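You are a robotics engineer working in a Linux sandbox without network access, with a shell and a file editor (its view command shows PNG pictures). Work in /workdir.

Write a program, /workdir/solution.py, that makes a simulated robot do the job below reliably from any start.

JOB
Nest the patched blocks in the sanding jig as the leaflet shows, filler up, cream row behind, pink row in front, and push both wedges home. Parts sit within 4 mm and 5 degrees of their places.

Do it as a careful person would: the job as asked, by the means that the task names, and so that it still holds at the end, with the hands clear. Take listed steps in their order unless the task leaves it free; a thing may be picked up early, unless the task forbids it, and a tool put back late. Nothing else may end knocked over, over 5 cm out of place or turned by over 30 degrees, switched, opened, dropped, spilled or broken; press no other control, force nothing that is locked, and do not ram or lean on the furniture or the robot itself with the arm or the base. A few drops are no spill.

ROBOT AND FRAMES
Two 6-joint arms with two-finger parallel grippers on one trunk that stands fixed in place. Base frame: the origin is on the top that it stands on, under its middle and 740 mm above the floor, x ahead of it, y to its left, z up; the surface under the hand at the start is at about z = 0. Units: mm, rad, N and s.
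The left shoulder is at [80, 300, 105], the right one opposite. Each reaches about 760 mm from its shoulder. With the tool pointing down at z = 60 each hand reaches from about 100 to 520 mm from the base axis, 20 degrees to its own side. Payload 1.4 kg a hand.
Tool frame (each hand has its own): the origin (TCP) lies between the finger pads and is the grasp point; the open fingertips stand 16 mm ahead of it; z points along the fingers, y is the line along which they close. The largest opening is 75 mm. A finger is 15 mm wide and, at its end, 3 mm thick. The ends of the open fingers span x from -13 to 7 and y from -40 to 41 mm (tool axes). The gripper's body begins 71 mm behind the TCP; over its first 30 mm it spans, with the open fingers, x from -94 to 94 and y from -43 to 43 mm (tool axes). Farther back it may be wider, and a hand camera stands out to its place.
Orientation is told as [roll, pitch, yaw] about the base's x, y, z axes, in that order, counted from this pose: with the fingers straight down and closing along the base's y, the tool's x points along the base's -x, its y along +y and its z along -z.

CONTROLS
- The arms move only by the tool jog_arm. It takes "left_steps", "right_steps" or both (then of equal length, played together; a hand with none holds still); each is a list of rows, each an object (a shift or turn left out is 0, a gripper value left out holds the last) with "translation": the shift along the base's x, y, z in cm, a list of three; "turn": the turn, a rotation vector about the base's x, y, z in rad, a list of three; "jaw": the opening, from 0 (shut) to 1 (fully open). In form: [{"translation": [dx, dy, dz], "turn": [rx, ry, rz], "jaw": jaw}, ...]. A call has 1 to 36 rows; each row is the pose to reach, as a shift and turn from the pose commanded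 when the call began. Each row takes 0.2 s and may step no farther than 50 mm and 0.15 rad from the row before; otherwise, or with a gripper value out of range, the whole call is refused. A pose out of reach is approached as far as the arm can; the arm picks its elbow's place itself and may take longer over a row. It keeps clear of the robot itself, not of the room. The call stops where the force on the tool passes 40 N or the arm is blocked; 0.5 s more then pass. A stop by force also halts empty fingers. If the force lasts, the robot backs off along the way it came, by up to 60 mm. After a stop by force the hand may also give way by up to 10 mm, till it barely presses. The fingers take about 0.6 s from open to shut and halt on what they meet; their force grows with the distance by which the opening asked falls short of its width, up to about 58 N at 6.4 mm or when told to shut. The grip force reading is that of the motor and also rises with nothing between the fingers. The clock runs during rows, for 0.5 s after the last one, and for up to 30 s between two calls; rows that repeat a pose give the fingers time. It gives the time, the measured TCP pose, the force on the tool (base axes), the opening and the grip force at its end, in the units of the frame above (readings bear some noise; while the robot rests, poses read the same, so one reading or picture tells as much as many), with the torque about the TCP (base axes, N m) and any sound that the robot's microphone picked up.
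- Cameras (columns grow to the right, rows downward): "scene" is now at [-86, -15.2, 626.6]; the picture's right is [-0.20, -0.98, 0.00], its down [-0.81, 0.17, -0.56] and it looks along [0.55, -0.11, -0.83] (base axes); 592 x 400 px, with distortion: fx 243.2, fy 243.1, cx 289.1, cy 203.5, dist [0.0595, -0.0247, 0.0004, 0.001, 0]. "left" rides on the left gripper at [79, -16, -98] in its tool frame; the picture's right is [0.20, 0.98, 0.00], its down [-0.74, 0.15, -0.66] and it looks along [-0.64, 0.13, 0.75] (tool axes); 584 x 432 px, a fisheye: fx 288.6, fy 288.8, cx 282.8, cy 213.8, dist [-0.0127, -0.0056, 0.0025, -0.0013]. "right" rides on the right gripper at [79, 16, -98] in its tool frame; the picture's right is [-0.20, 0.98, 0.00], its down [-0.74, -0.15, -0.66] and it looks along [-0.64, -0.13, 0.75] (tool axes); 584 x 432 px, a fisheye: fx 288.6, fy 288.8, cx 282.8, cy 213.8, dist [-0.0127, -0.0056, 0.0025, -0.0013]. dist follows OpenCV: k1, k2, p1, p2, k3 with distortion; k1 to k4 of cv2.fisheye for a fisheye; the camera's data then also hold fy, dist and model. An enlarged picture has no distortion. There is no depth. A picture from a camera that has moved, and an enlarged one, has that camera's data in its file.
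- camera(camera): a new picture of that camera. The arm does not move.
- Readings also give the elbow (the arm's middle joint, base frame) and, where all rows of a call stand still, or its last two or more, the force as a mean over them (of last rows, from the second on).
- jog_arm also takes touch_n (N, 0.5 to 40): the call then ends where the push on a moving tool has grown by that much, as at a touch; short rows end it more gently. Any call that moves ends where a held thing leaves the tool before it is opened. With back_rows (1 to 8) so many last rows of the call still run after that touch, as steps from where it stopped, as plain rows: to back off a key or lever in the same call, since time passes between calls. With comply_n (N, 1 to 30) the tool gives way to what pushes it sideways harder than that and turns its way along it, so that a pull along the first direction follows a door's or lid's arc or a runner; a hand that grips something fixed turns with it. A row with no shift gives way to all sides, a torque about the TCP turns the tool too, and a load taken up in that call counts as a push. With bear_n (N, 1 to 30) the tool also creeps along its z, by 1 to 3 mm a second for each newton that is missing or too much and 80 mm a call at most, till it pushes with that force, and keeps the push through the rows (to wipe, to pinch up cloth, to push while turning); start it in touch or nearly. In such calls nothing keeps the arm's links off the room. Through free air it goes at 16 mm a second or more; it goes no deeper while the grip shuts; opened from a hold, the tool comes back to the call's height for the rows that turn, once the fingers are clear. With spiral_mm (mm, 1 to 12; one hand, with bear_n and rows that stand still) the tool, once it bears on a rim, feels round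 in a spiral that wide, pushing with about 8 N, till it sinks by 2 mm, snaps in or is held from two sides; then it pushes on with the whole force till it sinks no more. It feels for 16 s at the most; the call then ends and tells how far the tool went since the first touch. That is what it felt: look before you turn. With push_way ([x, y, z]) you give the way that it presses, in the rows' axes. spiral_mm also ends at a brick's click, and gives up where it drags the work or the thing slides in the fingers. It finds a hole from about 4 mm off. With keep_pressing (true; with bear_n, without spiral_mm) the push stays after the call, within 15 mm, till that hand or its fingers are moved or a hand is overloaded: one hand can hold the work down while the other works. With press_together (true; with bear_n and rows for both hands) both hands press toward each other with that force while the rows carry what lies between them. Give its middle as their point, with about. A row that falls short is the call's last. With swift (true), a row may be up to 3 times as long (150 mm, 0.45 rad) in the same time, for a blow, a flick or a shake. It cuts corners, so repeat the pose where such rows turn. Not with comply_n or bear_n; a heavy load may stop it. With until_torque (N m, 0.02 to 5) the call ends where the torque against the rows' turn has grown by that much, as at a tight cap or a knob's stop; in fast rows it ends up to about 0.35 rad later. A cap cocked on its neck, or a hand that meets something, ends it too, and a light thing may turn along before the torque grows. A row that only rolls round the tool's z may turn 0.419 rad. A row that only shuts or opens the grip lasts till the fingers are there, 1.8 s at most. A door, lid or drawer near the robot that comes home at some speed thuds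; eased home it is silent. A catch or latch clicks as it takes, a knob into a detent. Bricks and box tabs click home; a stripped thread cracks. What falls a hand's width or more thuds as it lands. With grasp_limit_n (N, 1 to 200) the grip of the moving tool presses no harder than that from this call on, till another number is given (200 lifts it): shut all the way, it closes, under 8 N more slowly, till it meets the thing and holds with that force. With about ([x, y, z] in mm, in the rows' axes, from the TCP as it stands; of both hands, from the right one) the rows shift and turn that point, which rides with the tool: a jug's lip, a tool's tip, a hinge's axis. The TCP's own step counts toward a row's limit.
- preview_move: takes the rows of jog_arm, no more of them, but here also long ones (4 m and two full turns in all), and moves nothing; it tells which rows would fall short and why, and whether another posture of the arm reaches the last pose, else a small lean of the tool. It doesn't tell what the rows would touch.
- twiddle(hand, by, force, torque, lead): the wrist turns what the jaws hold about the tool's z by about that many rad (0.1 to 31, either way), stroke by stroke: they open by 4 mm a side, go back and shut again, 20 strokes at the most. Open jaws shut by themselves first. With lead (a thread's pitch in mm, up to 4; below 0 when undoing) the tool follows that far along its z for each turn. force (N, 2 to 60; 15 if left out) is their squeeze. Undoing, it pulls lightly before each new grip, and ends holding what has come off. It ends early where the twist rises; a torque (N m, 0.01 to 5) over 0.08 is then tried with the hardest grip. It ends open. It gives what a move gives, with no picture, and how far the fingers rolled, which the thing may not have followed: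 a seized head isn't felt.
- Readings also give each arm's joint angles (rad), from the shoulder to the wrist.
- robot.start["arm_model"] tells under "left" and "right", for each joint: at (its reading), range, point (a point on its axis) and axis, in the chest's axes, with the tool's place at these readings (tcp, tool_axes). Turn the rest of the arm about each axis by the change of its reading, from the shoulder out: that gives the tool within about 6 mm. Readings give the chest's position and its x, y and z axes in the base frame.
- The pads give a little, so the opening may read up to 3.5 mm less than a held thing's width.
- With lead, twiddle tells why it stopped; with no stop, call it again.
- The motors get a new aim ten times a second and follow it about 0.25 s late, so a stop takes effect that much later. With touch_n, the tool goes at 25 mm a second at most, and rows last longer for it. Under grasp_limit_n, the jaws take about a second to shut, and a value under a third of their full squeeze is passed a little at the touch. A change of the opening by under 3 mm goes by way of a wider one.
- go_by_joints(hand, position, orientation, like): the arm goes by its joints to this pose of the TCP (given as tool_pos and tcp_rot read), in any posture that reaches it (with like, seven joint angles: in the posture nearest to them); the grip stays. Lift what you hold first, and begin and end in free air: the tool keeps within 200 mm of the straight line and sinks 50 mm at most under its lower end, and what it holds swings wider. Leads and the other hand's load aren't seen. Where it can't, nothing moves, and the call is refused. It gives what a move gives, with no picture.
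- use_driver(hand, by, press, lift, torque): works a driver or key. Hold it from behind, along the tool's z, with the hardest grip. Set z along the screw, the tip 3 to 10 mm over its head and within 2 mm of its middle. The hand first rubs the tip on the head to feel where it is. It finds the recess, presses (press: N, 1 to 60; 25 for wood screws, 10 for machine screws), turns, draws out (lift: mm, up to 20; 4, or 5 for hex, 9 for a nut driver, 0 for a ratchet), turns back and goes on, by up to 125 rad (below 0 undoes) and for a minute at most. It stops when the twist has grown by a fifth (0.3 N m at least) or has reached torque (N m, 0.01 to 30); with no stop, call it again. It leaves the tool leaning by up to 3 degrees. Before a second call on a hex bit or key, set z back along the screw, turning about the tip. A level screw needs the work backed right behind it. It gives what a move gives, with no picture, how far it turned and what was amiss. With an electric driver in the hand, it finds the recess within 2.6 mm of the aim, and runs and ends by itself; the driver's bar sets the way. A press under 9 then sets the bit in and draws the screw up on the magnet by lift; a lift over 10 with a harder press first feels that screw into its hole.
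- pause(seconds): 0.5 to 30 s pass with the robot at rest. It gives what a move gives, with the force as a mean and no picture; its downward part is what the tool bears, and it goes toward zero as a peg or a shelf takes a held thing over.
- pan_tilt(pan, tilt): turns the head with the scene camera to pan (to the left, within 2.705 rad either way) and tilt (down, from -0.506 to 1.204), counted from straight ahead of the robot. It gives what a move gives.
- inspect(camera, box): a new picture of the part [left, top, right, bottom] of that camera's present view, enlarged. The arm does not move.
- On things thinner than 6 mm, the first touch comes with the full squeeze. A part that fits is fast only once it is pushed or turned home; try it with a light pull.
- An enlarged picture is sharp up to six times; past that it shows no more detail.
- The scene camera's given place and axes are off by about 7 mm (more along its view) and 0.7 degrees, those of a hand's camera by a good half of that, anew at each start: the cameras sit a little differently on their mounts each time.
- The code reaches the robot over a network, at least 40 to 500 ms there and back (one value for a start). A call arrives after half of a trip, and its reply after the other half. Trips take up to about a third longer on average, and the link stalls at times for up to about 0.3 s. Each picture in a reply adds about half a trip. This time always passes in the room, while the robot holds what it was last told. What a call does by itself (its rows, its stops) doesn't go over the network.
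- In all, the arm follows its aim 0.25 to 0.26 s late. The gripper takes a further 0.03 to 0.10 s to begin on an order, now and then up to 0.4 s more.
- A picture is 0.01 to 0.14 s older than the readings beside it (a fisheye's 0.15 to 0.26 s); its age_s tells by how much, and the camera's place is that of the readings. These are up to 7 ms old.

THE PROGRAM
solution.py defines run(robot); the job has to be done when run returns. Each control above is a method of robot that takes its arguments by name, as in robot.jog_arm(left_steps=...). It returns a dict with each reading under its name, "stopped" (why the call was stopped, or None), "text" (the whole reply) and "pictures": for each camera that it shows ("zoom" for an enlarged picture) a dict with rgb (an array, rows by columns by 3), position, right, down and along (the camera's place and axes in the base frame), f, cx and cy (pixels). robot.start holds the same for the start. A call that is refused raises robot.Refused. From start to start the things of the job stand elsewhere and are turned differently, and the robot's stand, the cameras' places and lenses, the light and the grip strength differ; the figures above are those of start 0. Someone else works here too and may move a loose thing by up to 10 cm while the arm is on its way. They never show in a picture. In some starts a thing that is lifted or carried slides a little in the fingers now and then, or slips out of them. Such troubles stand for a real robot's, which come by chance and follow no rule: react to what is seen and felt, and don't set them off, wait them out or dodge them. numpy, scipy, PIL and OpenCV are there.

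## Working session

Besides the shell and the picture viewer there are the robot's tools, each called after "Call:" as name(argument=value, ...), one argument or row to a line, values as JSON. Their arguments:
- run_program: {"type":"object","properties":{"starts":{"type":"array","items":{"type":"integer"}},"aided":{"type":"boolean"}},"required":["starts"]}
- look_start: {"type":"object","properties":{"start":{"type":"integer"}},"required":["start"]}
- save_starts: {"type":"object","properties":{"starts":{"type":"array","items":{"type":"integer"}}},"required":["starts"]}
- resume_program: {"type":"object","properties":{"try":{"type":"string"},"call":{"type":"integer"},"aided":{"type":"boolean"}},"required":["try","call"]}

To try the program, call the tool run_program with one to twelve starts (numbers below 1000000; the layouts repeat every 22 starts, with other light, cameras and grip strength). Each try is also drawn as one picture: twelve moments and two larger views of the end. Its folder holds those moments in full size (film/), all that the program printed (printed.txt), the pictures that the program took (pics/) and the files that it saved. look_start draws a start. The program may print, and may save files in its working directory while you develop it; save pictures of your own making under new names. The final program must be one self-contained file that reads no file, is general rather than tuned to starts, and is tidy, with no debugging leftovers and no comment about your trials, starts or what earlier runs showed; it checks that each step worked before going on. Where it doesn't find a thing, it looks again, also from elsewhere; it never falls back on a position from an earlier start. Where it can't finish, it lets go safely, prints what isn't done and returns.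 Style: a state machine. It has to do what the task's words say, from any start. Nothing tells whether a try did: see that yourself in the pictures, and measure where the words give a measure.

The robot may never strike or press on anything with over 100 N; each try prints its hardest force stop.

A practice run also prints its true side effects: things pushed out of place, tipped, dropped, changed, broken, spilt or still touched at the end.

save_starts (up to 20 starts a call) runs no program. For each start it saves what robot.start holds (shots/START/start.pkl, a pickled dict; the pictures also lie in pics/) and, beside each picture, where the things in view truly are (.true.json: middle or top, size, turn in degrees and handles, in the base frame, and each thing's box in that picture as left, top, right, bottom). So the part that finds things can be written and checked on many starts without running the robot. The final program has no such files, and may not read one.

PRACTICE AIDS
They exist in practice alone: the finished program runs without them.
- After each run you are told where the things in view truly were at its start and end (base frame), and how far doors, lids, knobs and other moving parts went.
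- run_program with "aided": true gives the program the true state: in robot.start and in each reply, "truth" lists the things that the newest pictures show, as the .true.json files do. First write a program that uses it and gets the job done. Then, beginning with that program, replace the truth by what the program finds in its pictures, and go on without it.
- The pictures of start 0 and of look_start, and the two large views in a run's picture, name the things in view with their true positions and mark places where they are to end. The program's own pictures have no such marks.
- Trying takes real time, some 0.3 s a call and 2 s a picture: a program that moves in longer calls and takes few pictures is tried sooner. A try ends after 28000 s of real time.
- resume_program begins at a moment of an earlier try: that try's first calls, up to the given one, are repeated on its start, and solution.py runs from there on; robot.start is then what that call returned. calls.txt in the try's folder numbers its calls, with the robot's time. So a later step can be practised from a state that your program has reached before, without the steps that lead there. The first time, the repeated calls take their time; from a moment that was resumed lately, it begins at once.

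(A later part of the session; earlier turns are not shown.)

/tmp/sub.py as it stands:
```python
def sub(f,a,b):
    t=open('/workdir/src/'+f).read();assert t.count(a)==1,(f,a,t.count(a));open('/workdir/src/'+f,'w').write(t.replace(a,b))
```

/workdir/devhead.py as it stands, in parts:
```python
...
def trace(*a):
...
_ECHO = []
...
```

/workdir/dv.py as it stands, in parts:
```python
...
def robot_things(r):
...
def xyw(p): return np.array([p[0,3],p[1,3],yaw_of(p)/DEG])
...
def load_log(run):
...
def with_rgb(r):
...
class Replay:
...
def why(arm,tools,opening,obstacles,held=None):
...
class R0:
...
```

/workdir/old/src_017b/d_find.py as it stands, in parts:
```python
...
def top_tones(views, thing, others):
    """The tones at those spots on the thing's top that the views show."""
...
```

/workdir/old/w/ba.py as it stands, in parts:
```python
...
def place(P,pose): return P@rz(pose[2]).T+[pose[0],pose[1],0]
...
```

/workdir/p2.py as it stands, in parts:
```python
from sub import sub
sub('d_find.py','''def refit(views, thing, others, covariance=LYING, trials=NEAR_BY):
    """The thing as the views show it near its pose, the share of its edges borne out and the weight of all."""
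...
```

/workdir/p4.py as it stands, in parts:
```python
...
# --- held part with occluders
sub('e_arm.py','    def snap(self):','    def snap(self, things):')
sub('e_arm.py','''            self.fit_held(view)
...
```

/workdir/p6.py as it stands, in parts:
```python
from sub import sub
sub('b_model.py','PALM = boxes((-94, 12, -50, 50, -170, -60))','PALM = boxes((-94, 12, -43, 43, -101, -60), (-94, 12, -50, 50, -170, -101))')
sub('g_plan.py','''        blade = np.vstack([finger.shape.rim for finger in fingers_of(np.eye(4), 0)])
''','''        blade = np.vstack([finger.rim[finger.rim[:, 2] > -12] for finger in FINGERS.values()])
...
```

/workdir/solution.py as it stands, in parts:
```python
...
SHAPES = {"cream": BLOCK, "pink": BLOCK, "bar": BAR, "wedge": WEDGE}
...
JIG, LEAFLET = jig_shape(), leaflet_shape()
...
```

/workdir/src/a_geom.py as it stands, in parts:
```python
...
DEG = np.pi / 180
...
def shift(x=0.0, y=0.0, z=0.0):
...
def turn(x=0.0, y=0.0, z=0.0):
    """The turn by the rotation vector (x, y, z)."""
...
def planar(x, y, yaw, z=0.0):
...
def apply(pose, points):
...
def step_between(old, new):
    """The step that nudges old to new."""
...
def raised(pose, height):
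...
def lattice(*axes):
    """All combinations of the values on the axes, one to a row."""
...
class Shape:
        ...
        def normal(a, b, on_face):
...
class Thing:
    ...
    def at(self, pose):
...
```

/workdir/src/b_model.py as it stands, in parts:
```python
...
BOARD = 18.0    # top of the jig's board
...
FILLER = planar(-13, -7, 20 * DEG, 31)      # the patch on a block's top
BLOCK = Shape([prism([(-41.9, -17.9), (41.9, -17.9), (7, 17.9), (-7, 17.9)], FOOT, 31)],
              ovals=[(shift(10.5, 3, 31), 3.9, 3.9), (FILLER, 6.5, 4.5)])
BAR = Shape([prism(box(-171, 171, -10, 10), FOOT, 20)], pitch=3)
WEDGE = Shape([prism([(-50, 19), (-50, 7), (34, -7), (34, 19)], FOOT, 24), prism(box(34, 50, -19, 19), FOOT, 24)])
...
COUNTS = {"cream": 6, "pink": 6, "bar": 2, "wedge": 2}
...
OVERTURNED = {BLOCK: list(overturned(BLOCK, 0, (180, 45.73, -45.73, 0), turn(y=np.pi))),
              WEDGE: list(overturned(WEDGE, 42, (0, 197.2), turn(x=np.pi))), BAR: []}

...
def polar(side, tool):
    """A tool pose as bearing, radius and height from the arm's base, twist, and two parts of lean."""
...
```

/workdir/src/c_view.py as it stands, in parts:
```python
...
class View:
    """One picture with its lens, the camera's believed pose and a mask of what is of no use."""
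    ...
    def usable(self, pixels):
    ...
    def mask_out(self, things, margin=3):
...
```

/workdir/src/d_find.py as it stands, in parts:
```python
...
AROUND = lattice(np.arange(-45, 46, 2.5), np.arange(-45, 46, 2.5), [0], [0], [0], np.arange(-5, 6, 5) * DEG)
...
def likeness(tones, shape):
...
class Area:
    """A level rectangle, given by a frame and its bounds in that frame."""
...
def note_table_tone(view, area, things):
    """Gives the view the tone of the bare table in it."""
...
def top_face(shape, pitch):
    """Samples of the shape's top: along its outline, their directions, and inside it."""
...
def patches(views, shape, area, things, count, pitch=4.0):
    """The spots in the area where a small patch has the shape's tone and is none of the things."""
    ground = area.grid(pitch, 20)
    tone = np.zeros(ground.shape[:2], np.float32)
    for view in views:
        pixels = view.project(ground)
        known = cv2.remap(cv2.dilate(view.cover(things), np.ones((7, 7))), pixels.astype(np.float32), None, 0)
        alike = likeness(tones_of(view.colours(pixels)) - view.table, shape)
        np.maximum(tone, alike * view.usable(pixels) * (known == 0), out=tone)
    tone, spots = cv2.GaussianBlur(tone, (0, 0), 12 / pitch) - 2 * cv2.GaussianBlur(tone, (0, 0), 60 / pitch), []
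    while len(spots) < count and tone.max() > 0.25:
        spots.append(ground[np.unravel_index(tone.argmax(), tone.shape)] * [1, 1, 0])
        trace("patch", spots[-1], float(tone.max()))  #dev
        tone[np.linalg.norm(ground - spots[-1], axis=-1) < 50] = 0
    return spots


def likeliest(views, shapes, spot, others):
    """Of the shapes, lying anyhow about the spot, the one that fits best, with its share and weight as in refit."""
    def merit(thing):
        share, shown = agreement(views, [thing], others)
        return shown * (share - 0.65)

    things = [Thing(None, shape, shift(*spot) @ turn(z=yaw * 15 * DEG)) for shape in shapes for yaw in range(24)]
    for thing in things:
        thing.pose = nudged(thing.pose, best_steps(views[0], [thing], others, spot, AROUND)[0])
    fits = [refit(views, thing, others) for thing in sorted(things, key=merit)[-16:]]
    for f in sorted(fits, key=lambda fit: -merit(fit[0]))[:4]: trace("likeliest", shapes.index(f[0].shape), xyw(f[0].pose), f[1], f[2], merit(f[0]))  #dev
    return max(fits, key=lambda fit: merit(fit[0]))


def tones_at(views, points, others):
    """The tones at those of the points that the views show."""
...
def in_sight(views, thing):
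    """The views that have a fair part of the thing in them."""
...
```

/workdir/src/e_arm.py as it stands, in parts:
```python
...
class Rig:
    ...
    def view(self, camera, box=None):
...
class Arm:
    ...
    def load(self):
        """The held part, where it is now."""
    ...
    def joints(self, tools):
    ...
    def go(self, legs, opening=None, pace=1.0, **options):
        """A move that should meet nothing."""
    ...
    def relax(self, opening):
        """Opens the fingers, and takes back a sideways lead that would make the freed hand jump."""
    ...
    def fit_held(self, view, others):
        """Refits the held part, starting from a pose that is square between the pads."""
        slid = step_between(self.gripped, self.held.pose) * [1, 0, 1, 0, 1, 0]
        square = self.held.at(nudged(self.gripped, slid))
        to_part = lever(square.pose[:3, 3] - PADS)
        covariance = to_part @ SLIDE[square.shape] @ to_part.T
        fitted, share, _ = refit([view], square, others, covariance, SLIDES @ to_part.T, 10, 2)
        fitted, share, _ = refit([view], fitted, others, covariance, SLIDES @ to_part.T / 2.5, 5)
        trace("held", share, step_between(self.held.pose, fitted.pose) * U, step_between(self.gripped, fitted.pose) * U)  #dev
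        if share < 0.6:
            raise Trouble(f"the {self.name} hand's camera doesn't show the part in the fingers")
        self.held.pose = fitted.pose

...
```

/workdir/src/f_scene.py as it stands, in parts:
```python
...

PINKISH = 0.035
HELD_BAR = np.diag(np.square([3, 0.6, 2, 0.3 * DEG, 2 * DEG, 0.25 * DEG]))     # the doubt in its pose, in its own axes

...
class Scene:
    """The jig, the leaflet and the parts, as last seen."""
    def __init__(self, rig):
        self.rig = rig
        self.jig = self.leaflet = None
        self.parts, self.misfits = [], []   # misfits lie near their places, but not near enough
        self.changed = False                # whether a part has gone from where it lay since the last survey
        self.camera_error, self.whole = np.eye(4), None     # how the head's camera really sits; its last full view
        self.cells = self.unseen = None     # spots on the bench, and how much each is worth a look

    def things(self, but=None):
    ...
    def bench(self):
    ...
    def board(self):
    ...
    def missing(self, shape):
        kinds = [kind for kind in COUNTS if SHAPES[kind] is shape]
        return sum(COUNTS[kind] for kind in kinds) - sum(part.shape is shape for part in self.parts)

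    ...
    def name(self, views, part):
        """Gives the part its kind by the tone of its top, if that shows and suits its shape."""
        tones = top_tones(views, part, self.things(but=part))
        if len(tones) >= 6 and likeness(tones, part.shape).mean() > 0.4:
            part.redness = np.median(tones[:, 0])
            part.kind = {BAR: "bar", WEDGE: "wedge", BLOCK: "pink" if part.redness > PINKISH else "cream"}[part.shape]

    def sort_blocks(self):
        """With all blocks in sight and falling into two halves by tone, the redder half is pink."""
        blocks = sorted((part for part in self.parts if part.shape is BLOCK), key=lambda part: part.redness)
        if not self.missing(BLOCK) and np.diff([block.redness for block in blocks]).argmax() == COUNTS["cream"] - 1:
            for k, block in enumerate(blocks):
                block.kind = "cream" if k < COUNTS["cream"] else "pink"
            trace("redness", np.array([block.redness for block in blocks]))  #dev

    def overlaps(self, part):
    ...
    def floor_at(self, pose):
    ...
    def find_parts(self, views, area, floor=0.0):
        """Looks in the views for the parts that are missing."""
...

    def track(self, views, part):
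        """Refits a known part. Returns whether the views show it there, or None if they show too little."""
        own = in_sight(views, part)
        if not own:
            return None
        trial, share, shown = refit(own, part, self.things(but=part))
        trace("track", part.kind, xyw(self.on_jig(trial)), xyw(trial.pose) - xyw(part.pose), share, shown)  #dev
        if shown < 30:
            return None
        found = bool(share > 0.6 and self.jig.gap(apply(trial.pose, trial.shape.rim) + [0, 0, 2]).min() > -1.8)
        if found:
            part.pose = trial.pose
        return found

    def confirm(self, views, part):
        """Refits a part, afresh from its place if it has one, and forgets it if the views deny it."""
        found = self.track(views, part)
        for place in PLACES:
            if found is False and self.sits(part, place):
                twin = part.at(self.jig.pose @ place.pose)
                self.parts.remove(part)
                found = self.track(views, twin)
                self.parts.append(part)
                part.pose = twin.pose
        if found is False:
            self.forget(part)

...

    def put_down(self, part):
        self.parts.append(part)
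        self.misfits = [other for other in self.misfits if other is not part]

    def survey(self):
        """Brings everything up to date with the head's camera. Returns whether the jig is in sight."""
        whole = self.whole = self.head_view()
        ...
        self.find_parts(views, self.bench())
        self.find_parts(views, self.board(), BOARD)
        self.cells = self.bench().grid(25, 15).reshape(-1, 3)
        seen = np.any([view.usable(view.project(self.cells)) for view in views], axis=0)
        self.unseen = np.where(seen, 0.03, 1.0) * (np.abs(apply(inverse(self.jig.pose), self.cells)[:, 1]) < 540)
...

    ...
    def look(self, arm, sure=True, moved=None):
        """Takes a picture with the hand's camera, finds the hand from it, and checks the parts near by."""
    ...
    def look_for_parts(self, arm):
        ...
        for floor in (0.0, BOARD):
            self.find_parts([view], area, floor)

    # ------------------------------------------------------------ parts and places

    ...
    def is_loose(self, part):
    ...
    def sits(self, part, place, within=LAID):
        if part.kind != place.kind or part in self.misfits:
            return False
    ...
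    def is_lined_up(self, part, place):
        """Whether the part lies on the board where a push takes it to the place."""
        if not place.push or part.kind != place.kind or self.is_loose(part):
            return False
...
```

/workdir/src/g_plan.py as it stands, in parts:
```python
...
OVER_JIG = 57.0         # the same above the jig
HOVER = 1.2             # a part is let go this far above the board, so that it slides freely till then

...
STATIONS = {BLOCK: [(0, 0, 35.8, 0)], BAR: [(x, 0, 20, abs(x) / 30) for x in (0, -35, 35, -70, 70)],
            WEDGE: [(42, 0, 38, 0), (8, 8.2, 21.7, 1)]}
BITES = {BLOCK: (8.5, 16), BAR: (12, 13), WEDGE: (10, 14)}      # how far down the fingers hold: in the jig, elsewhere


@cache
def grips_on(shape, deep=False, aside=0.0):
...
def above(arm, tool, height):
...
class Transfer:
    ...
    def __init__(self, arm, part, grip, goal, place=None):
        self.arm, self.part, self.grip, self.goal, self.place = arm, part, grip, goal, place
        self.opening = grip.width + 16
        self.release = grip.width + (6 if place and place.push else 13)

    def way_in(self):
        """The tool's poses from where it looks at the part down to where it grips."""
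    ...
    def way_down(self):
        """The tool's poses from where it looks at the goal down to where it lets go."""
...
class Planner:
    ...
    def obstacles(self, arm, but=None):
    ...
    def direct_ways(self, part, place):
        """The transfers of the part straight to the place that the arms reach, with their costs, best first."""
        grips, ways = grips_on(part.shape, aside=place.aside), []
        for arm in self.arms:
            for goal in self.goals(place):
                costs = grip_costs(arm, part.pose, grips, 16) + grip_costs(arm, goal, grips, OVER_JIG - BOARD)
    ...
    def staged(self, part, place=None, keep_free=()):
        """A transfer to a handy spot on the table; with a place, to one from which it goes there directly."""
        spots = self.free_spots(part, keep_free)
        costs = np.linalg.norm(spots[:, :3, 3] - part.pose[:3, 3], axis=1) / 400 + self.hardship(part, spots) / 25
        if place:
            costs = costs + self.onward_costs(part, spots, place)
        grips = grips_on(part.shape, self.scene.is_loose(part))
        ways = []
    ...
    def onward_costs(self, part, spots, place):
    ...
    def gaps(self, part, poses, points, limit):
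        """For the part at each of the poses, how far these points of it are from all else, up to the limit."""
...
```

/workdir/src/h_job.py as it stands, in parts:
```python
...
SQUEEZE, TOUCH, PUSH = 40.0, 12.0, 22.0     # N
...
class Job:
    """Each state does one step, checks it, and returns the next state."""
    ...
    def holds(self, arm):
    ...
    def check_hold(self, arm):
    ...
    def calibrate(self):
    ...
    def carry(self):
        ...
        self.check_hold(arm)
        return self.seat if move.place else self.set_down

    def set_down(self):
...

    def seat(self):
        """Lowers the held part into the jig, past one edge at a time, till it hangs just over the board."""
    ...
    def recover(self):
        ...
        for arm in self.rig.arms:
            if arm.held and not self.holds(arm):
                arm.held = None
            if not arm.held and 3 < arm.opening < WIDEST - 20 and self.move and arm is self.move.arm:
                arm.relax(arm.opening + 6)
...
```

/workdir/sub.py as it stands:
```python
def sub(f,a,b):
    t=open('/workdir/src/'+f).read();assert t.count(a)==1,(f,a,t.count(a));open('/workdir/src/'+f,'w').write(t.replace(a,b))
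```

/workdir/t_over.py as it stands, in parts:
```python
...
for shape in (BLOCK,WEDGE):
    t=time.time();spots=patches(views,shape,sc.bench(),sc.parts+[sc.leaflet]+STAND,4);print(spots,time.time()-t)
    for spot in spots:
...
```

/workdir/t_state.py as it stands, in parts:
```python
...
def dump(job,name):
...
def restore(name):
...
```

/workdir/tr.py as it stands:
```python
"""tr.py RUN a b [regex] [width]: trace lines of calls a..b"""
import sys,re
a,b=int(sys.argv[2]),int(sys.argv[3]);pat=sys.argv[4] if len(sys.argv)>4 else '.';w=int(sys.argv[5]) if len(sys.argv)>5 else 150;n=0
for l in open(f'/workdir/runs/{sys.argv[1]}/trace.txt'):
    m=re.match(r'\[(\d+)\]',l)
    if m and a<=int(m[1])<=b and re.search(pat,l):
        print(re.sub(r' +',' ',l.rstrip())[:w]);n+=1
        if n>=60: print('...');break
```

```bash
cd /workdir && cat > ed1.py <<'E'
from sub import sub
sub('d_find.py','''        np.maximum(tone, alike * view.usable(pixels) * (known == 0), out=tone)
    tone, spots = cv2.GaussianBlur(tone, (0, 0), 12 / pitch) - 2 * cv2.GaussianBlur(tone, (0, 0), 60 / pitch), []
    while len(spots) < count and tone.max() > 0.25:
''','''        np.maximum(tone, alike ** 4 * view.usable(pixels) * (known == 0), out=tone)
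    tone, spots = cv2.GaussianBlur(tone, (0, 0), 10 / pitch) - 1.5 * cv2.GaussianBlur(tone, (0, 0), 35 / pitch), []
    while len(spots) < count and tone.max() > 0.2:
''')
E
python3 ed1.py; sed -i 's/sc.parts+\[sc.leaflet\]+STAND/sc.parts+[sc.leaflet]/' t_over.py; python3 t_over.py | tail -n +9
cat > t_sv1.py <<'E'
"""store first surveys: views + scene"""
from dv import *
import f_scene,io,contextlib
devhead._ECHO.clear()
for run in sys.argv[1:]:
    job=Job(Replay('runs/'+run));keep=[];old=Scene.tiles
    def tiles(self,whole):
        keep[:]=old(self,whole);return list(keep)
    Scene.tiles=tiles
    try: job.calibrate();job.survey()
    except End: print(run,'diverged');Scene.tiles=old;continue
    Scene.tiles=old;sc=job.scene
    for v in keep: del v.smooth
    pickle.dump(dict(views=keep,jig=sc.jig.pose,leaflet=sc.leaflet.pose,parts=[(p.kind,p.pose) for p in sc.parts]),open(f'st/sv_{run}.pkl','wb'));print(run,len(sc.parts),len(keep),flush=True)
E
(python3 t_sv1.py 017_start{5,6,8,9,11,12,14,15,16} & python3 t_sv1.py 017_start{17,18,19} 016_start{1,3,4,13} 015_start{0,2,7,10}; wait)
```

```text
15
[-1] patch [279.29 -70.31   0.  ] 0.39
[-1] patch [162.88 292.5    0.  ] 0.35
[-1] patch [ 242.32 -101.18    0.  ] 0.27
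[-1] patch [ 78.46 -71.82   0.  ] 0.25
[array([279.29, -70.31,   0.  ]), array([162.88, 292.5 ,   0.  ]), array([ 242.32, -101.18,    0.  ]), array([ 78.46, -71.82,   0.  ])] 0.2599146366119385
[-1] likeliest 1 [268.97 -82.92  46.68] 0.99 237.38 80.98
[-1] likeliest 1 [268.95 -82.95  46.33] 0.99 237.17 80.91
[-1] likeliest 1 [268.95 -82.95  46.28] 0.99 237.15 80.90
[-1] likeliest 1 [ 269.09  -83.1  -133.82] 0.99 197.64 67.78
9.745976448059082 2
[-1] likeliest 5 [116.18 327.12  45.39] 0.20 5.00 -2.25
[-1] likeliest 2 [117.88 322.5  145.  ] 0.00 7.00 -4.55
[-1] likeliest 3 [117.88 322.5  -35.  ] 0.00 7.00 -4.55
[-1] likeliest 0 [117.87 322.65  50.19] 0.13 10.30 -5.39
7.3713788986206055 2
[-1] likeliest 1 [268.96 -82.95  46.33] 0.99 237.18 80.91
[-1] likeliest 1 [ 269.09  -83.11 -133.82] 0.99 197.64 67.77
[-1] likeliest 2 [ 269.41  -83.24 -134.8 ] 0.58 168.40 -11.54
[-1] likeliest 3 [238.39 -95.75  46.63] 0.58 207.86 -15.18
9.746376752853394 2
[-1] likeliest 5 [ 26.5  -54.31  91.65] 0.36 80.86 -23.47
[-1] likeliest 5 [  63.91  -44.19 -177.71] 0.29 72.00 -25.80
[-1] likeliest 3 [ 107.19  -19.42 -179.47] 0.47 151.91 -27.21
[-1] likeliest 2 [107.12 -19.38   0.52] 0.46 151.90 -28.90
12.060976028442383 3
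[] 0.27172088623046875Traceback (most recent call last):
  File "/workdir/t_sv1.py", line 10, in <module>
    try: job.calibrate();job.survey()
                         ~~~~~~~~~~^^
  File "/workdir/src/h_job.py", line 90, in survey
    if not self.scene.survey():
           ~~~~~~~~~~~~~~~~~^^
  File "/workdir/src/f_scene.py", line 204, in survey
    self.find_parts(views, self.bench())
    ~~~~~~~~~~~~~~~^^^^^^^^^^^^^^^^^^^^^
  File "/workdir/src/f_scene.py", line 150, in find_parts
    self.name(own, part)
    ~~~~~~~~~^^^^^^^^^^^
  File "/workdir/src/f_scene.py", line 107, in name
    tones = top_tones(views, part, self.things(but=part))
            ^^^^^^^^^
NameError: name 'top_tones' is not defined
Traceback (most recent call last):
  File "/workdir/t_sv1.py", line 10, in <module>
    try: job.calibrate();job.survey()
                         ~~~~~~~~~~^^
  File "/workdir/src/h_job.py", line 90, in survey
    if not self.scene.survey():
           ~~~~~~~~~~~~~~~~~^^
  File "/workdir/src/f_scene.py", line 204, in survey
    self.find_parts(views, self.bench())
    ~~~~~~~~~~~~~~~^^^^^^^^^^^^^^^^^^^^^
  File "/workdir/src/f_scene.py", line 150, in find_parts
    self.name(own, part)
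    ~~~~~~~~~^^^^^^^^^^^
  File "/workdir/src/f_scene.py", line 107, in name
    tones = top_tones(views, part, self.things(but=part))
            ^^^^^^^^^
NameError: name 'top_tones' is not defined
```

```bash
cd /workdir && cat > ed1.py <<'E'
from sub import sub
sub('f_scene.py','''        self.changed = False                # whether a part has gone from where it lay since the last survey
''','''        self.changed = False                # whether a part has gone from where it lay since the last survey
        self.lost = []                      # such parts and dropped ones, where they last were
''')
sub('f_scene.py','sum(part.shape is shape for part in self.parts)','sum(part.shape.upright is shape for part in self.parts)')
sub('f_scene.py','''        """Gives the part its kind by the tone of its top, if that shows and suits its shape."""
        tones = top_tones(views, part, self.things(but=part))
        if len(tones) >= 6 and likeness(tones, part.shape).mean() > 0.4:
            part.redness = np.median(tones[:, 0])
            part.kind = {BAR: "bar", WEDGE: "wedge", BLOCK: "pink" if part.redness > PINKISH else "cream"}[part.shape]
''','''        """Gives the part its kind by the tone of its top, if that shows and suits its shape."""
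        tones, filler = (tones_at(views, apply(part.pose, points), self.things(but=part))
                         for points in (top_face(part.shape, 3)[2], apply(FILLER, lattice([-2, 2], [-1, 1], [0]))))
        if len(tones) < 6 or likeness(tones, part.shape).mean() < 0.4:
            return
        if part.shape is BLOCK: trace("filler", len(filler) and float(np.median(tones[:, 2]) - np.median(filler[:, 2])))  #dev
        if part.shape is BLOCK and len(filler) and np.median(tones[:, 2]) - np.median(filler[:, 2]) < FILLER_SHADE:
            return
        part.redness = np.median(tones[:, 0])
        part.kind = {BAR: "bar", WEDGE: "wedge", BLOCK: "pink" if part.redness > PINKISH else "cream"}[part.shape]
''')
sub('f_scene.py','''PINKISH = 0.035
''','''PINKISH, FILLER_SHADE = 0.035, 0.1      # in tones: a pink top is redder than this, and filler darker than its top
''')
sub('f_scene.py','''        if not self.missing(BLOCK) and np.diff([block.redness for block in blocks]).argmax() == COUNTS["cream"] - 1:
''','''        steps = np.diff([block.redness for block in blocks])
        if len(blocks) == COUNTS["cream"] + COUNTS["pink"] and steps.argmax() == COUNTS["cream"] - 1:
''')
sub('f_scene.py','''    def track(self, views, part):''','''    def find_overturned(self, views):
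        """Looks round where parts were lost for such as have come to lie on another face."""
        self.lost = [lost for lost in self.lost if self.missing(lost.shape.upright)][-4:]
        for lost in self.lost:
            shape, area = lost.shape.upright, Area(shift(*lost.pose[:2, 3]), (-170, 170), (-170, 170))
            for spot in patches(views, shape, area, self.parts, 3) if shape in OVERTURNED else ():
                pose = shift(*spot, self.floor_at(shift(*spot)))
                own = in_sight(views, lost.at(pose))
                if own and self.missing(shape):
                    part, share, shown = likeliest(own, [shape] + OVERTURNED[shape], pose, self.things())
                    if share > 0.8 and shown > 30 and not part.shape.is_upright and not self.overlaps(part):
                        part.kind = lost.kind
                        self.parts.append(part)

    def track(self, views, part):''')
sub('f_scene.py','''        self.parts.remove(part)
        self.changed = True
''','''        self.parts.remove(part)
        self.lost.append(part)
        self.changed = True
''')
sub('f_scene.py','''        self.find_parts(views, self.board(), BOARD)
''','''        self.find_parts(views, self.board(), BOARD)
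        self.find_overturned(views)
''')
sub('f_scene.py','''            self.find_parts([view], area, floor)
''','''            self.find_parts([view], area, floor)
        self.find_overturned([view])
''')
sub('f_scene.py','''        if part.kind != place.kind or part in self.misfits:''','''        if part.kind != place.kind or not part.shape.is_upright or part in self.misfits:''')
sub('f_scene.py','''        if not place.push or part.kind != place.kind or self.is_loose(part):''','''        if not place.push or part.kind != place.kind or not part.shape.is_upright or self.is_loose(part):''')
sub('b_model.py',', turn(x=np.pi))), BAR: []}',', turn(x=np.pi)))}')
sub('d_find.py','''tone.shape)] * [1, 1, 0])
''','''tone.shape)][:2])
''')
sub('d_find.py','np.linalg.norm(ground - spots[-1], axis=-1) < 50','np.linalg.norm(ground[..., :2] - spots[-1], axis=-1) < 50')
sub('d_find.py','''def likeliest(views, shapes, spot, others):
    """Of the shapes, lying anyhow about the spot, the one''','''def likeliest(views, shapes, pose, others):
    """Of the shapes, lying anyhow about the pose, the one''')
sub('d_find.py','shift(*spot) @ turn(z=yaw * 15 * DEG)','pose @ turn(z=yaw * 15 * DEG)')
sub('d_find.py','others, spot, AROUND','others, pose[:3, 3], AROUND')
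sub('e_arm.py','SLIDE[square.shape]','SLIDE[square.shape.upright]')
E
python3 ed1.py
(python3 t_sv1.py 017_start{5,6,8,9,11,12,14,15,16} & python3 t_sv1.py 017_start{17,18,19} 016_start{1,3,4,13} 015_start{0,2,7,10}; wait)
```

```text
017_start17 16 8
017_start5 16 8
017_start6 16 6
017_start18 16 8
017_start19 16 8
017_start8 15 9
016_start1 16 6
017_start9 16 9
016_start3 15 8
017_start11 14 8
016_start4 15 8
017_start12 16 6
016_start13 16 8
017_start14 15 5
015_start0 16 8
017_start15 16 8
015_start2 15 9
017_start16 16 8
015_start7 13 8
015_start10 15 6
```

```bash
cd /workdir && cat > t_x.py <<'E'
from dv import *
devhead._ECHO.clear()
rng=np.random.default_rng(0)
for f in sorted(glob.glob('st/sv_*.pkl')):
    d=pickle.load(open(f,'rb'));job=Job(R0);sc=job.scene;sc.jig=Thing('jig',JIG,d['jig']);sc.leaflet=Thing('leaflet',LEAFLET,d['leaflet']);sc.parts=[Thing(k,SHAPES[k],p) for k,p in d['parts']]
    views=d['views']
    for v in views: v.smooth=cv2.GaussianBlur(v.rgb.astype(np.float32),(0,0),0.6)
    sh=[];mir=[];rank=[]
    for p in sc.parts:
        if p.shape is BAR: continue
        own=in_sight(views,p)
        if p.shape is BLOCK:
            t,fl,m=(tones_at(own,apply(p.pose,q),sc.things(but=p)) for q in (top_face(BLOCK,3)[2],apply(FILLER,lattice([-2,2],[-1,1],[0])),apply(FILLER,lattice([-2,2],[-1,1],[0]))*[-1,1,1]))
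            if len(fl): sh.append(np.median(t[:,2])-np.median(fl[:,2]))
            if len(m): mir.append(np.median(t[:,2])-np.median(m[:,2]))
        S=patches(views,p.shape,Area(shift(*p.pose[:2,3]+rng.normal(size=2)*30),(-170,170),(-170,170)),[q for q in sc.parts if q is not p],3)
        rank.append(next((k for k,s in enumerate(S) if np.linalg.norm(s-p.pose[:2,3])<40),-len(S)-1))
    print(f[6:-4],'filler %.2f..%.2f plain %.2f..%.2f'%(min(sh),max(sh),min(mir),max(mir)),rank,flush=True)
E
python3 t_x.py
```

```text
015_start0 filler 0.48..0.73 plain -0.06..0.03 [0, 0, 0, 1, 0, 1, 0, 0, 0, 0, 0, 1, 0, 0]
015_start10 filler 0.47..0.72 plain -0.05..0.04 [0, 0, 0, 0, 0, 0, 0, 1, 0, 0, 0, 0, 0]
015_start2 filler 0.46..0.73 plain -0.05..0.04 [0, 0, 0, 0, 0, 0, 0, 0, 0, 0, 0, 0, 0]
015_start7 filler 0.47..0.74 plain -0.04..0.03 [0, 0, 0, 0, 0, 0, 0, 0, 0, 0, 0, 0]
016_start1 filler 0.47..0.77 plain -0.05..0.05 [0, 0, 0, 0, 0, 0, 0, 0, 0, 0, 0, 0, 0, 0]
016_start13 filler 0.47..0.74 plain -0.05..0.05 [0, 0, 0, 0, 2, 0, 0, 0, 0, 0, 0, 1, 0, 0]
016_start3 filler 0.49..0.72 plain -0.05..0.04 [0, 1, 0, 0, 0, 0, 0, 0, 0, 0, 0, 0, 0]
016_start4 filler 0.49..0.72 plain -0.04..0.06 [1, 1, 0, 0, 1, -2, 0, 0, 0, 0, 1, 0, 0]
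017_start11 filler 0.47..0.75 plain -0.05..0.04 [0, 1, 0, 0, 0, 0, 0, 0, 0, 0, 0, 1, 0]
017_start12 filler 0.46..0.75 plain -0.06..0.06 [0, 0, 2, 0, 0, 0, 0, 0, 0, 0, 0, 0, 0, 0]
017_start14 filler 0.45..0.72 plain -0.05..0.06 [0, 1, 0, 0, 0, 0, 0, 0, 0, 0, 0, 0, 0]
017_start15 filler 0.48..0.74 plain -0.06..0.05 [0, 0, 1, 1, 0, 0, 0, 0, 0, 0, 0, 0, 0, -1]
017_start16 filler 0.49..0.76 plain -0.05..0.04 [0, 0, 0, 0, 0, 0, 0, 0, 0, 0, 0, 0, 0, 0]
017_start17 filler 0.46..0.73 plain -0.05..0.05 [0, 0, 0, 0, 0, 0, 0, 0, 0, 0, 0, 1, 0, 0]
017_start18 filler 0.44..0.73 plain -0.05..0.03 [0, 1, 0, 0, 0, 1, 0, 0, 0, 0, 0, 0, 0, 1]
017_start19 filler 0.52..0.75 plain -0.05..0.02 [0, 0, 0, 1, 0, 0, 0, 1, 0, 0, 0, 0, 1, 0]
017_start5 filler 0.47..0.72 plain -0.05..0.04 [0, 1, -3, 0, 0, 0, 0, 0, 0, 0, 0, 0, 0, 0]
017_start6 filler 0.52..0.74 plain -0.05..0.04 [0, 1, 0, 0, 0, 0, 0, 0, 0, 0, 0, 0, 0, 0]
017_start8 filler 0.46..0.75 plain -0.05..0.04 [0, 0, 0, 0, 0, 0, 1, 0, 0, 0, 0, 0, 0]
017_start9 filler 0.50..0.74 plain -0.05..0.03 [0, 0, 0, 0, 0, 0, 0, 0, 0, 0, 0, 0, 0, 0]
```

```bash
cd /workdir && cat > ed1.py <<'E'
from sub import sub
sub('f_scene.py','PINKISH, FILLER_SHADE = 0.035, 0.1 ','PINKISH, FILLER_SHADE = 0.035, 0.22')
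sub('g_plan.py','''BITES = {BLOCK: (8.5, 16), BAR: (12, 13), WEDGE: (10, 14)}      # how far down the fingers hold: in the jig, elsewhere
''','''BITES = {BLOCK: (8.5, 16), BAR: (12, 13), WEDGE: (10, 14)}      # how far down the fingers hold: in the jig, elsewhere
STATIONS |= {shape: [(0, 0, 2 * shape.high[1] + 0.5, 0)] for shape in sum(OVERTURNED.values(), [])}
BITES |= {shape: (max(9, shape.height - 20),) * 2 for shape in sum(OVERTURNED.values(), [])}
''')
sub('g_plan.py','''HOVER = 1.2 ''','''TILT = 60 * DEG         # an overturned part that is let go so far tilted sinks onto its next face
UNDER_HAND = lattice(np.arange(-70, 71, 20), np.arange(-130, -20, 20), [4])     # the room that the hand then needs
HOVER = 1.2 ''')
sub('g_plan.py','''        self.opening = grip.width + 16
        self.release = grip.width + (6 if place and place.push else 13)
''','''        self.tilts = goal is not None and goal[2, 2] < np.cos(TILT / 2)
        self.opening = grip.width + 16
        self.release = grip.width + (6 if self.tilts or place and place.push else 13)
''')
sub('g_plan.py','''        grips, ways = grips_on(part.shape, aside=place.aside), []
        for arm in self.arms:
''','''        grips, ways = grips_on(part.shape, aside=place.aside), []
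        for arm in self.arms if part.shape.is_upright else ():
''')
sub('g_plan.py','''        """A transfer to a handy spot on the table; with a place, to one from which it goes there directly."""
''','''        """A transfer to a handy spot on the table; with a place, to one from which it goes there directly.

        An overturned part is tilted over its lower edge there.
        """
''')
sub('g_plan.py','''        if place:
            costs = costs + self.onward_costs(part, spots, place)
''','''        if not part.shape.is_upright:
            costs = costs + (20 - self.gaps(part, spots, UNDER_HAND, 20)) / 5
            place, spots = None, spots @ shift(y=part.shape.low[1]) @ turn(x=TILT) @ shift(y=-part.shape.low[1])
        if place:
            costs = costs + self.onward_costs(part, spots, place)
''')
sub('h_job.py','''        return self.seat if move.place else self.set_down
''','''        return self.seat if move.place else self.tip_over if move.tilts else self.set_down
''')
sub('h_job.py','''    def seat(self):''','''    def tip_over(self):
        """Stands the tilted part on its edge and draws the fingers from under it; the survey tells how it lies."""
        move, arm = self.move, self.move.arm
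        self.scene.look(arm, sure=False)
        tool = move.way_down()[1]
        arm.go([[raised(tool, 14)]], pace=0.5)
        arm.move([[raised(tool, -8)]], pace=0.2, touch_n=TOUCH)
        trace("TIP", step_between(tool, arm.tool) * U, step_between(arm.aim, arm.reading) * U)  #dev
        self.check_hold(arm)
        self.scene.lose(arm)
        arm.relax(move.release)
        back = shift(*move.goal[:3, 2] * (move.grip.bite + 22)) @ arm.tool
        arm.go([[back], [above(arm, back, 50)]], pace=0.3)
        return self.survey

    def seat(self):''')
sub('h_job.py','''            if arm.held and not self.holds(arm):
                arm.held = None
''','''            if arm.held and not self.holds(arm):
                self.scene.lose(arm)
''')
sub('f_scene.py','''    def put_down(self, part):''','''    def lose(self, arm):
        """Notes where the held part has left the hand."""
        self.lost.append(arm.load)
        arm.held = None

    def put_down(self, part):''')
E
python3 ed1.py; cat > t_over.py <<'E'
from t_state import *
devhead._ECHO.append(print)
job=restore('017_start16_500');sc=job.scene;L=load_log('runs/017_start16')
def head(k):
    r=with_rgb(L[k][2]);v=View(list(r['pictures'].values())[0]);v.pose=v.told@sc.camera_error;v.mask_out(robot_things(L[500][2]),1);return v
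views=[head(k) for k in range(502,510)]
for v in views: note_table_tone(v,sc.bench(),sc.things())
sc.lost=[Thing('cream',BLOCK,sc.jig.pose@planar(-71,-281,0))]
sc.find_overturned(views);p=sc.parts[-1];print(p.kind,p.shape.is_upright,xyw(p.pose))
for shape in OVERTURNED[BLOCK]+OVERTURNED[WEDGE]:
    p.shape=shape;t=time.time();m=job.planner.staged(p)
    print(time.time()-t,m and (m.arm.name,m.tilts,m.grip.bite,xyw(m.goal),polar(m.arm.side,m.way_in()[2]),polar(m.arm.side,m.way_down()[1]),m.arm.joints(m.way_down()[1])))
    if m: print(why(m.arm,[m.way_down()[1]],m.release,job.planner.obstacles(m.arm,p)))
E
python3 t_over.py
```

```text
[-1] patch [278.33 -73.5 ] 0.39
[-1] patch [ 238.33 -105.5 ] 0.21
[-1] likeliest 1 [268.96 -82.92  46.66] 0.99 237.37 80.98
[-1] likeliest 1 [268.95 -82.95  46.33] 0.99 237.17 80.91
[-1] likeliest 1 [ 269.08  -83.11 -133.81] 0.99 197.65 67.78
[-1] likeliest 1 [ 269.1   -83.08 -133.45] 0.99 197.83 67.14
cream False [268.96 -82.92  46.66]
1.4376630783081055 ('right', np.True_, np.float64(15.800000000000004), array([ 274.78, -247.23,  -15.38]), array([  0.8 , 298.77,  36.45,   0.01,  -0.  ,  -0.09]), array([  0.11, 205.25,  31.22,  -0.43,   1.05,  -0.05]), array([-0.55,  0.24,  2.36,  0.88,  0.56, -0.43]))
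['room 0.52', 'finger-table 4.7', 'self 18.8']
1.5733942985534668 ('right', np.True_, np.float64(40.005687632463065), array([ 274.78, -247.23,  -15.38]), array([  0.8 , 298.77,  36.45,   0.01,  -0.  ,  -0.09]), array([  0.11, 205.25,  31.22,  -0.43,   1.05,  -0.05]), array([-0.55,  0.24,  2.36,  0.88,  0.56, -0.43]))
['room 0.52', 'finger-table 4.7', 'self 18.8']
1.4795029163360596 ('right', np.True_, np.float64(40.005687632463065), array([ 275.1 , -197.73,  -15.38]), array([  0.8 , 299.81,  36.  ,   0.01,  -0.  ,  -0.  ]), array([  0.34, 217.84,  30.99,  -0.61,   1.05,   0.  ]), array([-0.33,  0.17,  2.44,  0.67,  0.53, -0.15]))
['room 0.49', 'finger-table 4.7', 'self 20.0']
1.446580171585083 ('right', np.True_, np.float64(15.799999999999997), array([ 275.1 , -197.73,  -15.38]), array([  0.8 , 299.81,  36.  ,   0.01,  -0.  ,  -0.  ]), array([  0.34, 217.84,  30.99,  -0.61,   1.05,   0.  ]), array([-0.33,  0.17,  2.44,  0.67,  0.53, -0.15]))
['room 0.49', 'finger-table 4.7', 'self 20.0']
1.3364770412445068 ('right', np.True_, np.float64(10.000000000000007), array([ 274.39, -248.63,  -15.38]), array([  0.8 , 298.77,  36.45,   0.01,  -0.  ,  -0.09]), array([  0.11, 204.72,  33.73,  -0.42,   1.05,  -0.05]), array([-0.55,  0.23,  2.35,  0.9 ,  0.56, -0.44]))
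['room 0.52', 'finger-table 4.7', 'self 18.4']
1.458975076675415 ('left', np.True_, np.float64(18.0), array([ 349.52,  379.74, -105.38]), array([ -1.07, 435.45,  36.45,  -1.26,   0.  ,  -0.09]), array([  0.32, 272.24,  28.19,   1.03,  -1.05,  -0.05]), array([-0.86, -0.07,  2.81, -0.32,  0.75,  0.83]))
['room 0.24', 'finger-table 4.7', 'self 20.0']
1.2528438568115234 ('left', np.True_, np.float64(21.034145349872773), array([ 350.17,  478.74, -105.38]), array([ -1.07, 435.45,  36.45,  -1.26,   0.  ,  -0.09]), array([  0.62, 318.14,  28.19,   0.73,  -1.05,  -0.05]), array([-1.09,  0.22,  2.42,  0.01,  0.62,  0.53]))
['room 0.56', 'finger-table 4.7', 'self 20.0']
1.5644359588623047 ('left', np.True_, 9, array([ 348.39,  384.98, -135.38]), array([ -1.07, 435.45,  30.45,  -1.26,   0.  ,  -0.09]), array([  0.36, 286.8 ,  31.68,   0.47,  -1.05,  -0.05]), array([-0.87,  0.33,  2.2 ,  0.58,  0.53, -0.01]))
['room 0.48', 'finger-table 1.7', 'self 20.0']
```

```bash
cd /workdir && cat > src/z_tip.py <<'E'
def run(robot):
    job = Job(robot)
    job.scene.lost = [Thing("cream", BLOCK, shift(290, -100))]
    job.run()
E
python3 build.py dev z_tip && rm -rf old/src_018 && cp -r src old/src_018
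```

```text
2395 lines
```

Call:
resume_program(
  try="017_start16",
  call=500,
)

```text
start 16: the program ran to its end; ended at 4694 s after 726 calls; force stops 0; side effects: none; picture: runs/018_start16/film.png
truly, at the start (base frame, mm): patched cream block middle [526.0, 422.0, 16.0], turned -126.0 degrees; patched cream block middle [48.0, -82.0, 16.0], turned 44.0 degrees; patched cream block middle [742.0, 461.0, 16.0], turned -149.0 degrees; patched cream block middle [232.0, -38.0, 16.0], turned -120.0 degrees; patched cream block middle [685.0, 305.0, 16.0], turned 61.0 degrees; patched cream block middle [325.0, -251.0, 16.0], turned -39.0 degrees; patched pink block middle [132.0, -4.0, 16.0], turned -131.0 degrees; patched pink block middle [633.0, 518.0, 16.0], turned 72.0 degrees; patched pink block middle [182.0, -147.0, 16.0], turned -69.0 degrees; patched pink block middle [599.0, 331.0, 16.0], turned 51.0 degrees; patched pink block middle [335.0, -138.0, 16.0], turned 54.0 degrees; patched pink block middle [829.0, 353.0, 16.0], turned 148.0 degrees; clamp bar middle [329.0, 259.0, 10.0], turned -136.0 degrees; clamp bar middle [257.0, 336.0, 10.0], turned -139.0 degrees; red wedge middle [727.0, 186.0, 12.0], turned -109.0 degrees; red wedge middle [402.0, -179.0, 12.0], turned -137.0 degrees
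truly, at the end (base frame, mm): patched cream block middle [252.0, 381.0, 16.0], turned 105.0 degrees; patched cream block middle [555.0, 115.0, 40.0], turned -135.0 degrees; patched cream block middle [421.0, -19.0, 34.0], turned -135.0 degrees; patched cream block middle [599.0, 158.0, 34.0], turned 45.0 degrees; patched cream block middle [306.0, -121.0, 18.0], turned -126.0 degrees; patched cream block middle [456.0, 15.0, 34.0], turned 45.0 degrees; patched pink block middle [132.0, -4.0, 16.0], turned -131.0 degrees; patched pink block middle [497.0, 477.0, 16.0], turned 16.0 degrees; patched pink block middle [182.0, -147.0, 16.0], turned -69.0 degrees; patched pink block middle [474.0, 600.0, 16.0], turned 15.0 degrees; patched pink block middle [336.0, -138.0, 16.0], turned 53.0 degrees; patched pink block middle [603.0, 327.0, 16.0], turned 135.0 degrees; clamp bar middle [329.0, 259.0, 10.0], turned -136.0 degrees; clamp bar middle [489.0, 90.0, 28.0], turned 45.0 degrees; red wedge middle [75.0, 106.0, 12.0], turned -8.0 degrees; red wedge middle [402.0, -179.0, 12.0], turned -137.0 degrees
seat: the cream block has slid too far in the fingers
adjust: the left arm is held back
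carry: the left arm is held back
carry: the left arm is held back
carry: the left arm is held back
carry: the left arm is held back
carry: the left arm is held back
carry: the left arm is held back
carry: the left arm is held back
carry: the left arm is held back
carry: the left arm doesn't reach
not done: cream block 1 from the left, cream block 2 from the left, cream block 6 from the left, cream block 4 from the left, cream block 3 from the left, pink block 6 from the left, pink block 5 from the left, pink block 1 from the left, pink block 2 from the left, pink block 3 from the left, pink block 4 from the left, front bar, left wedge, right wedge
calls 727 real 5946 cpu 1626
```

View /workdir/runs/018_start16/film.png

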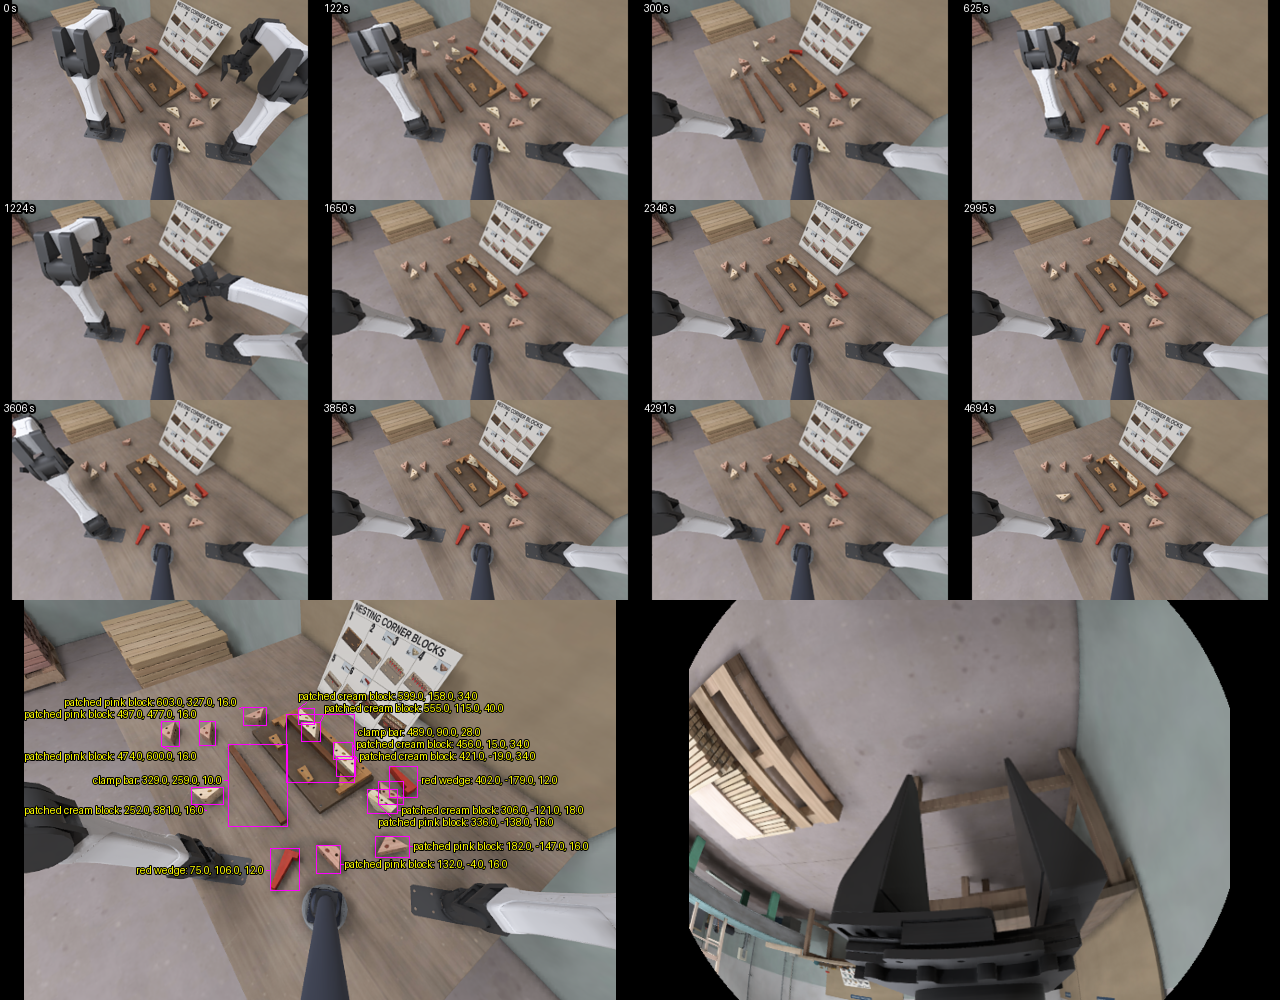

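```bash
cd /workdir; python3 tr.py 018_start16 0 730 'PLAN|TROUBLE|TIP|likeliest 1|patch' 175
```

```text
[20] patch [332. -98.] 0.45
[20] patch [424. -30.] 0.44
[20] patch [ 296. -142.] 0.34
[36] patch [324. -98.] 0.55
[36] likeliest 1 [ 330.27 -139.91 -178.7 ] 0.48 37.66 -6.57
[38] patch [ 296. -166.] 0.39
[38] patch [ 208. -202.] 0.33
[38] patch [ 296. -114.] 0.30
[38] likeliest 1 [ 277.61 -159.54 -129.33] 0.51 58.63 -7.98
[38] likeliest 1 [ 162.37 -171.45 -57.65] 0.34 21.62 -6.79
[42] patch [ 248. -114.] 0.40
[42] patch [424. -18.] 0.35
[42] patch [288. -78.] 0.31
[53] patch [196. 34.] 0.27
[53] patch [220. -10.] 0.25
[53] patch [ 424. -142.] 0.20
[53] likeliest 1 [144.52 69.15 -47.74] 0.56 32.28 -2.96
[53] likeliest 1 [162.07 22.9 93.24] 0.49 52.03 -8.41
[58] patch [ 244. -110.] 0.30
[58] patch [208. -62.] 0.25
[58] likeliest 1 [ 179.97 -114.3 65.14] 0.33 46.78 -14.83
[58] likeliest 1 [ 180.01 -114.32 -114.85] 0.33 46.78 -14.83
[60] PLAN None slide left pink [ -26.93 440.21 -169.65] [ 0.11 754.19 31.17 2.01 -1.22 0. ] [ 0.1 649.47 31.17 2.02 -1.22 -0. ] [ -83.79 357.94 -169.65]
[76] patch [424. -30.] 0.44
[76] patch [ 120. -174.] 0.22
[76] patch [ 196. -222.] 0.21
[78] patch [916.09 548.17] 0.49
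[78] likeliest 1 [956.36 572.99 -74.67] 0.56 35.54 -3.12
[82] patch [ 208. -202.] 0.36
[82] patch [228. -50.] 0.27
[82] likeliest 1 [ 170.79 -170.94 -154.33] 0.52 39.14 -5.23
[82] likeliest 1 [ 181.52 -104.92 125.91] 0.28 58.17 -21.67
[86] patch [ 248. -118.] 0.42
[86] patch [424. -18.] 0.30
[86] patch [312. -66.] 0.26
[97] patch [196. 34.] 0.26
[97] patch [220. -10.] 0.25
[97] likeliest 1 [170.64 42.2 18.25] 0.36 30.89 -8.85
[97] patch [988.09 272.17] 0.36
[102] patch [ 244. -110.] 0.30
[102] patch [208. -62.] 0.24
[102] likeliest 1 [ 182.85 -115.43 65.86] 0.38 46.79 -12.41
[102] likeliest 1 [ 182.87 -115.45 -114.15] 0.36 46.79 -13.41
[104] PLAN None slide left pink [ -28.36 439.76 -170.5 ] [ 0.11 752.99 31.17 2.01 -1.22 -0. ] [ 0.1 648.15 31.17 2.02 -1.22 0. ] [ -86.43 358.35 -170.5 ]
[120] patch [424. -30.] 0.44
[120] patch [ 120. -170.] 0.22
[120] patch [ 196. -222.] 0.22
[122] patch [920.09 548.17] 0.51
[122] likeliest 1 [964.29 578.99 -70.62] 0.55 27.25 -2.65
[122] patch [918.99 549.4 ] 0.51
[122] likeliest 1 [961.86 579.8 -72.39] 0.55 27.41 -2.81
[126] patch [ 208. -202.] 0.35
[126] patch [224. -50.] 0.27
[126] likeliest 1 [ 162.19 -166.45 129.01] 0.34 25.03 -7.87
[130] patch [ 248. -118.] 0.42
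[130] patch [424. -18.] 0.32
[130] patch [288. -82.] 0.27
[141] patch [216. 2.] 0.27
[141] patch [ 424. -142.] 0.21
[141] patch [988.09 272.17] 0.37
...
```

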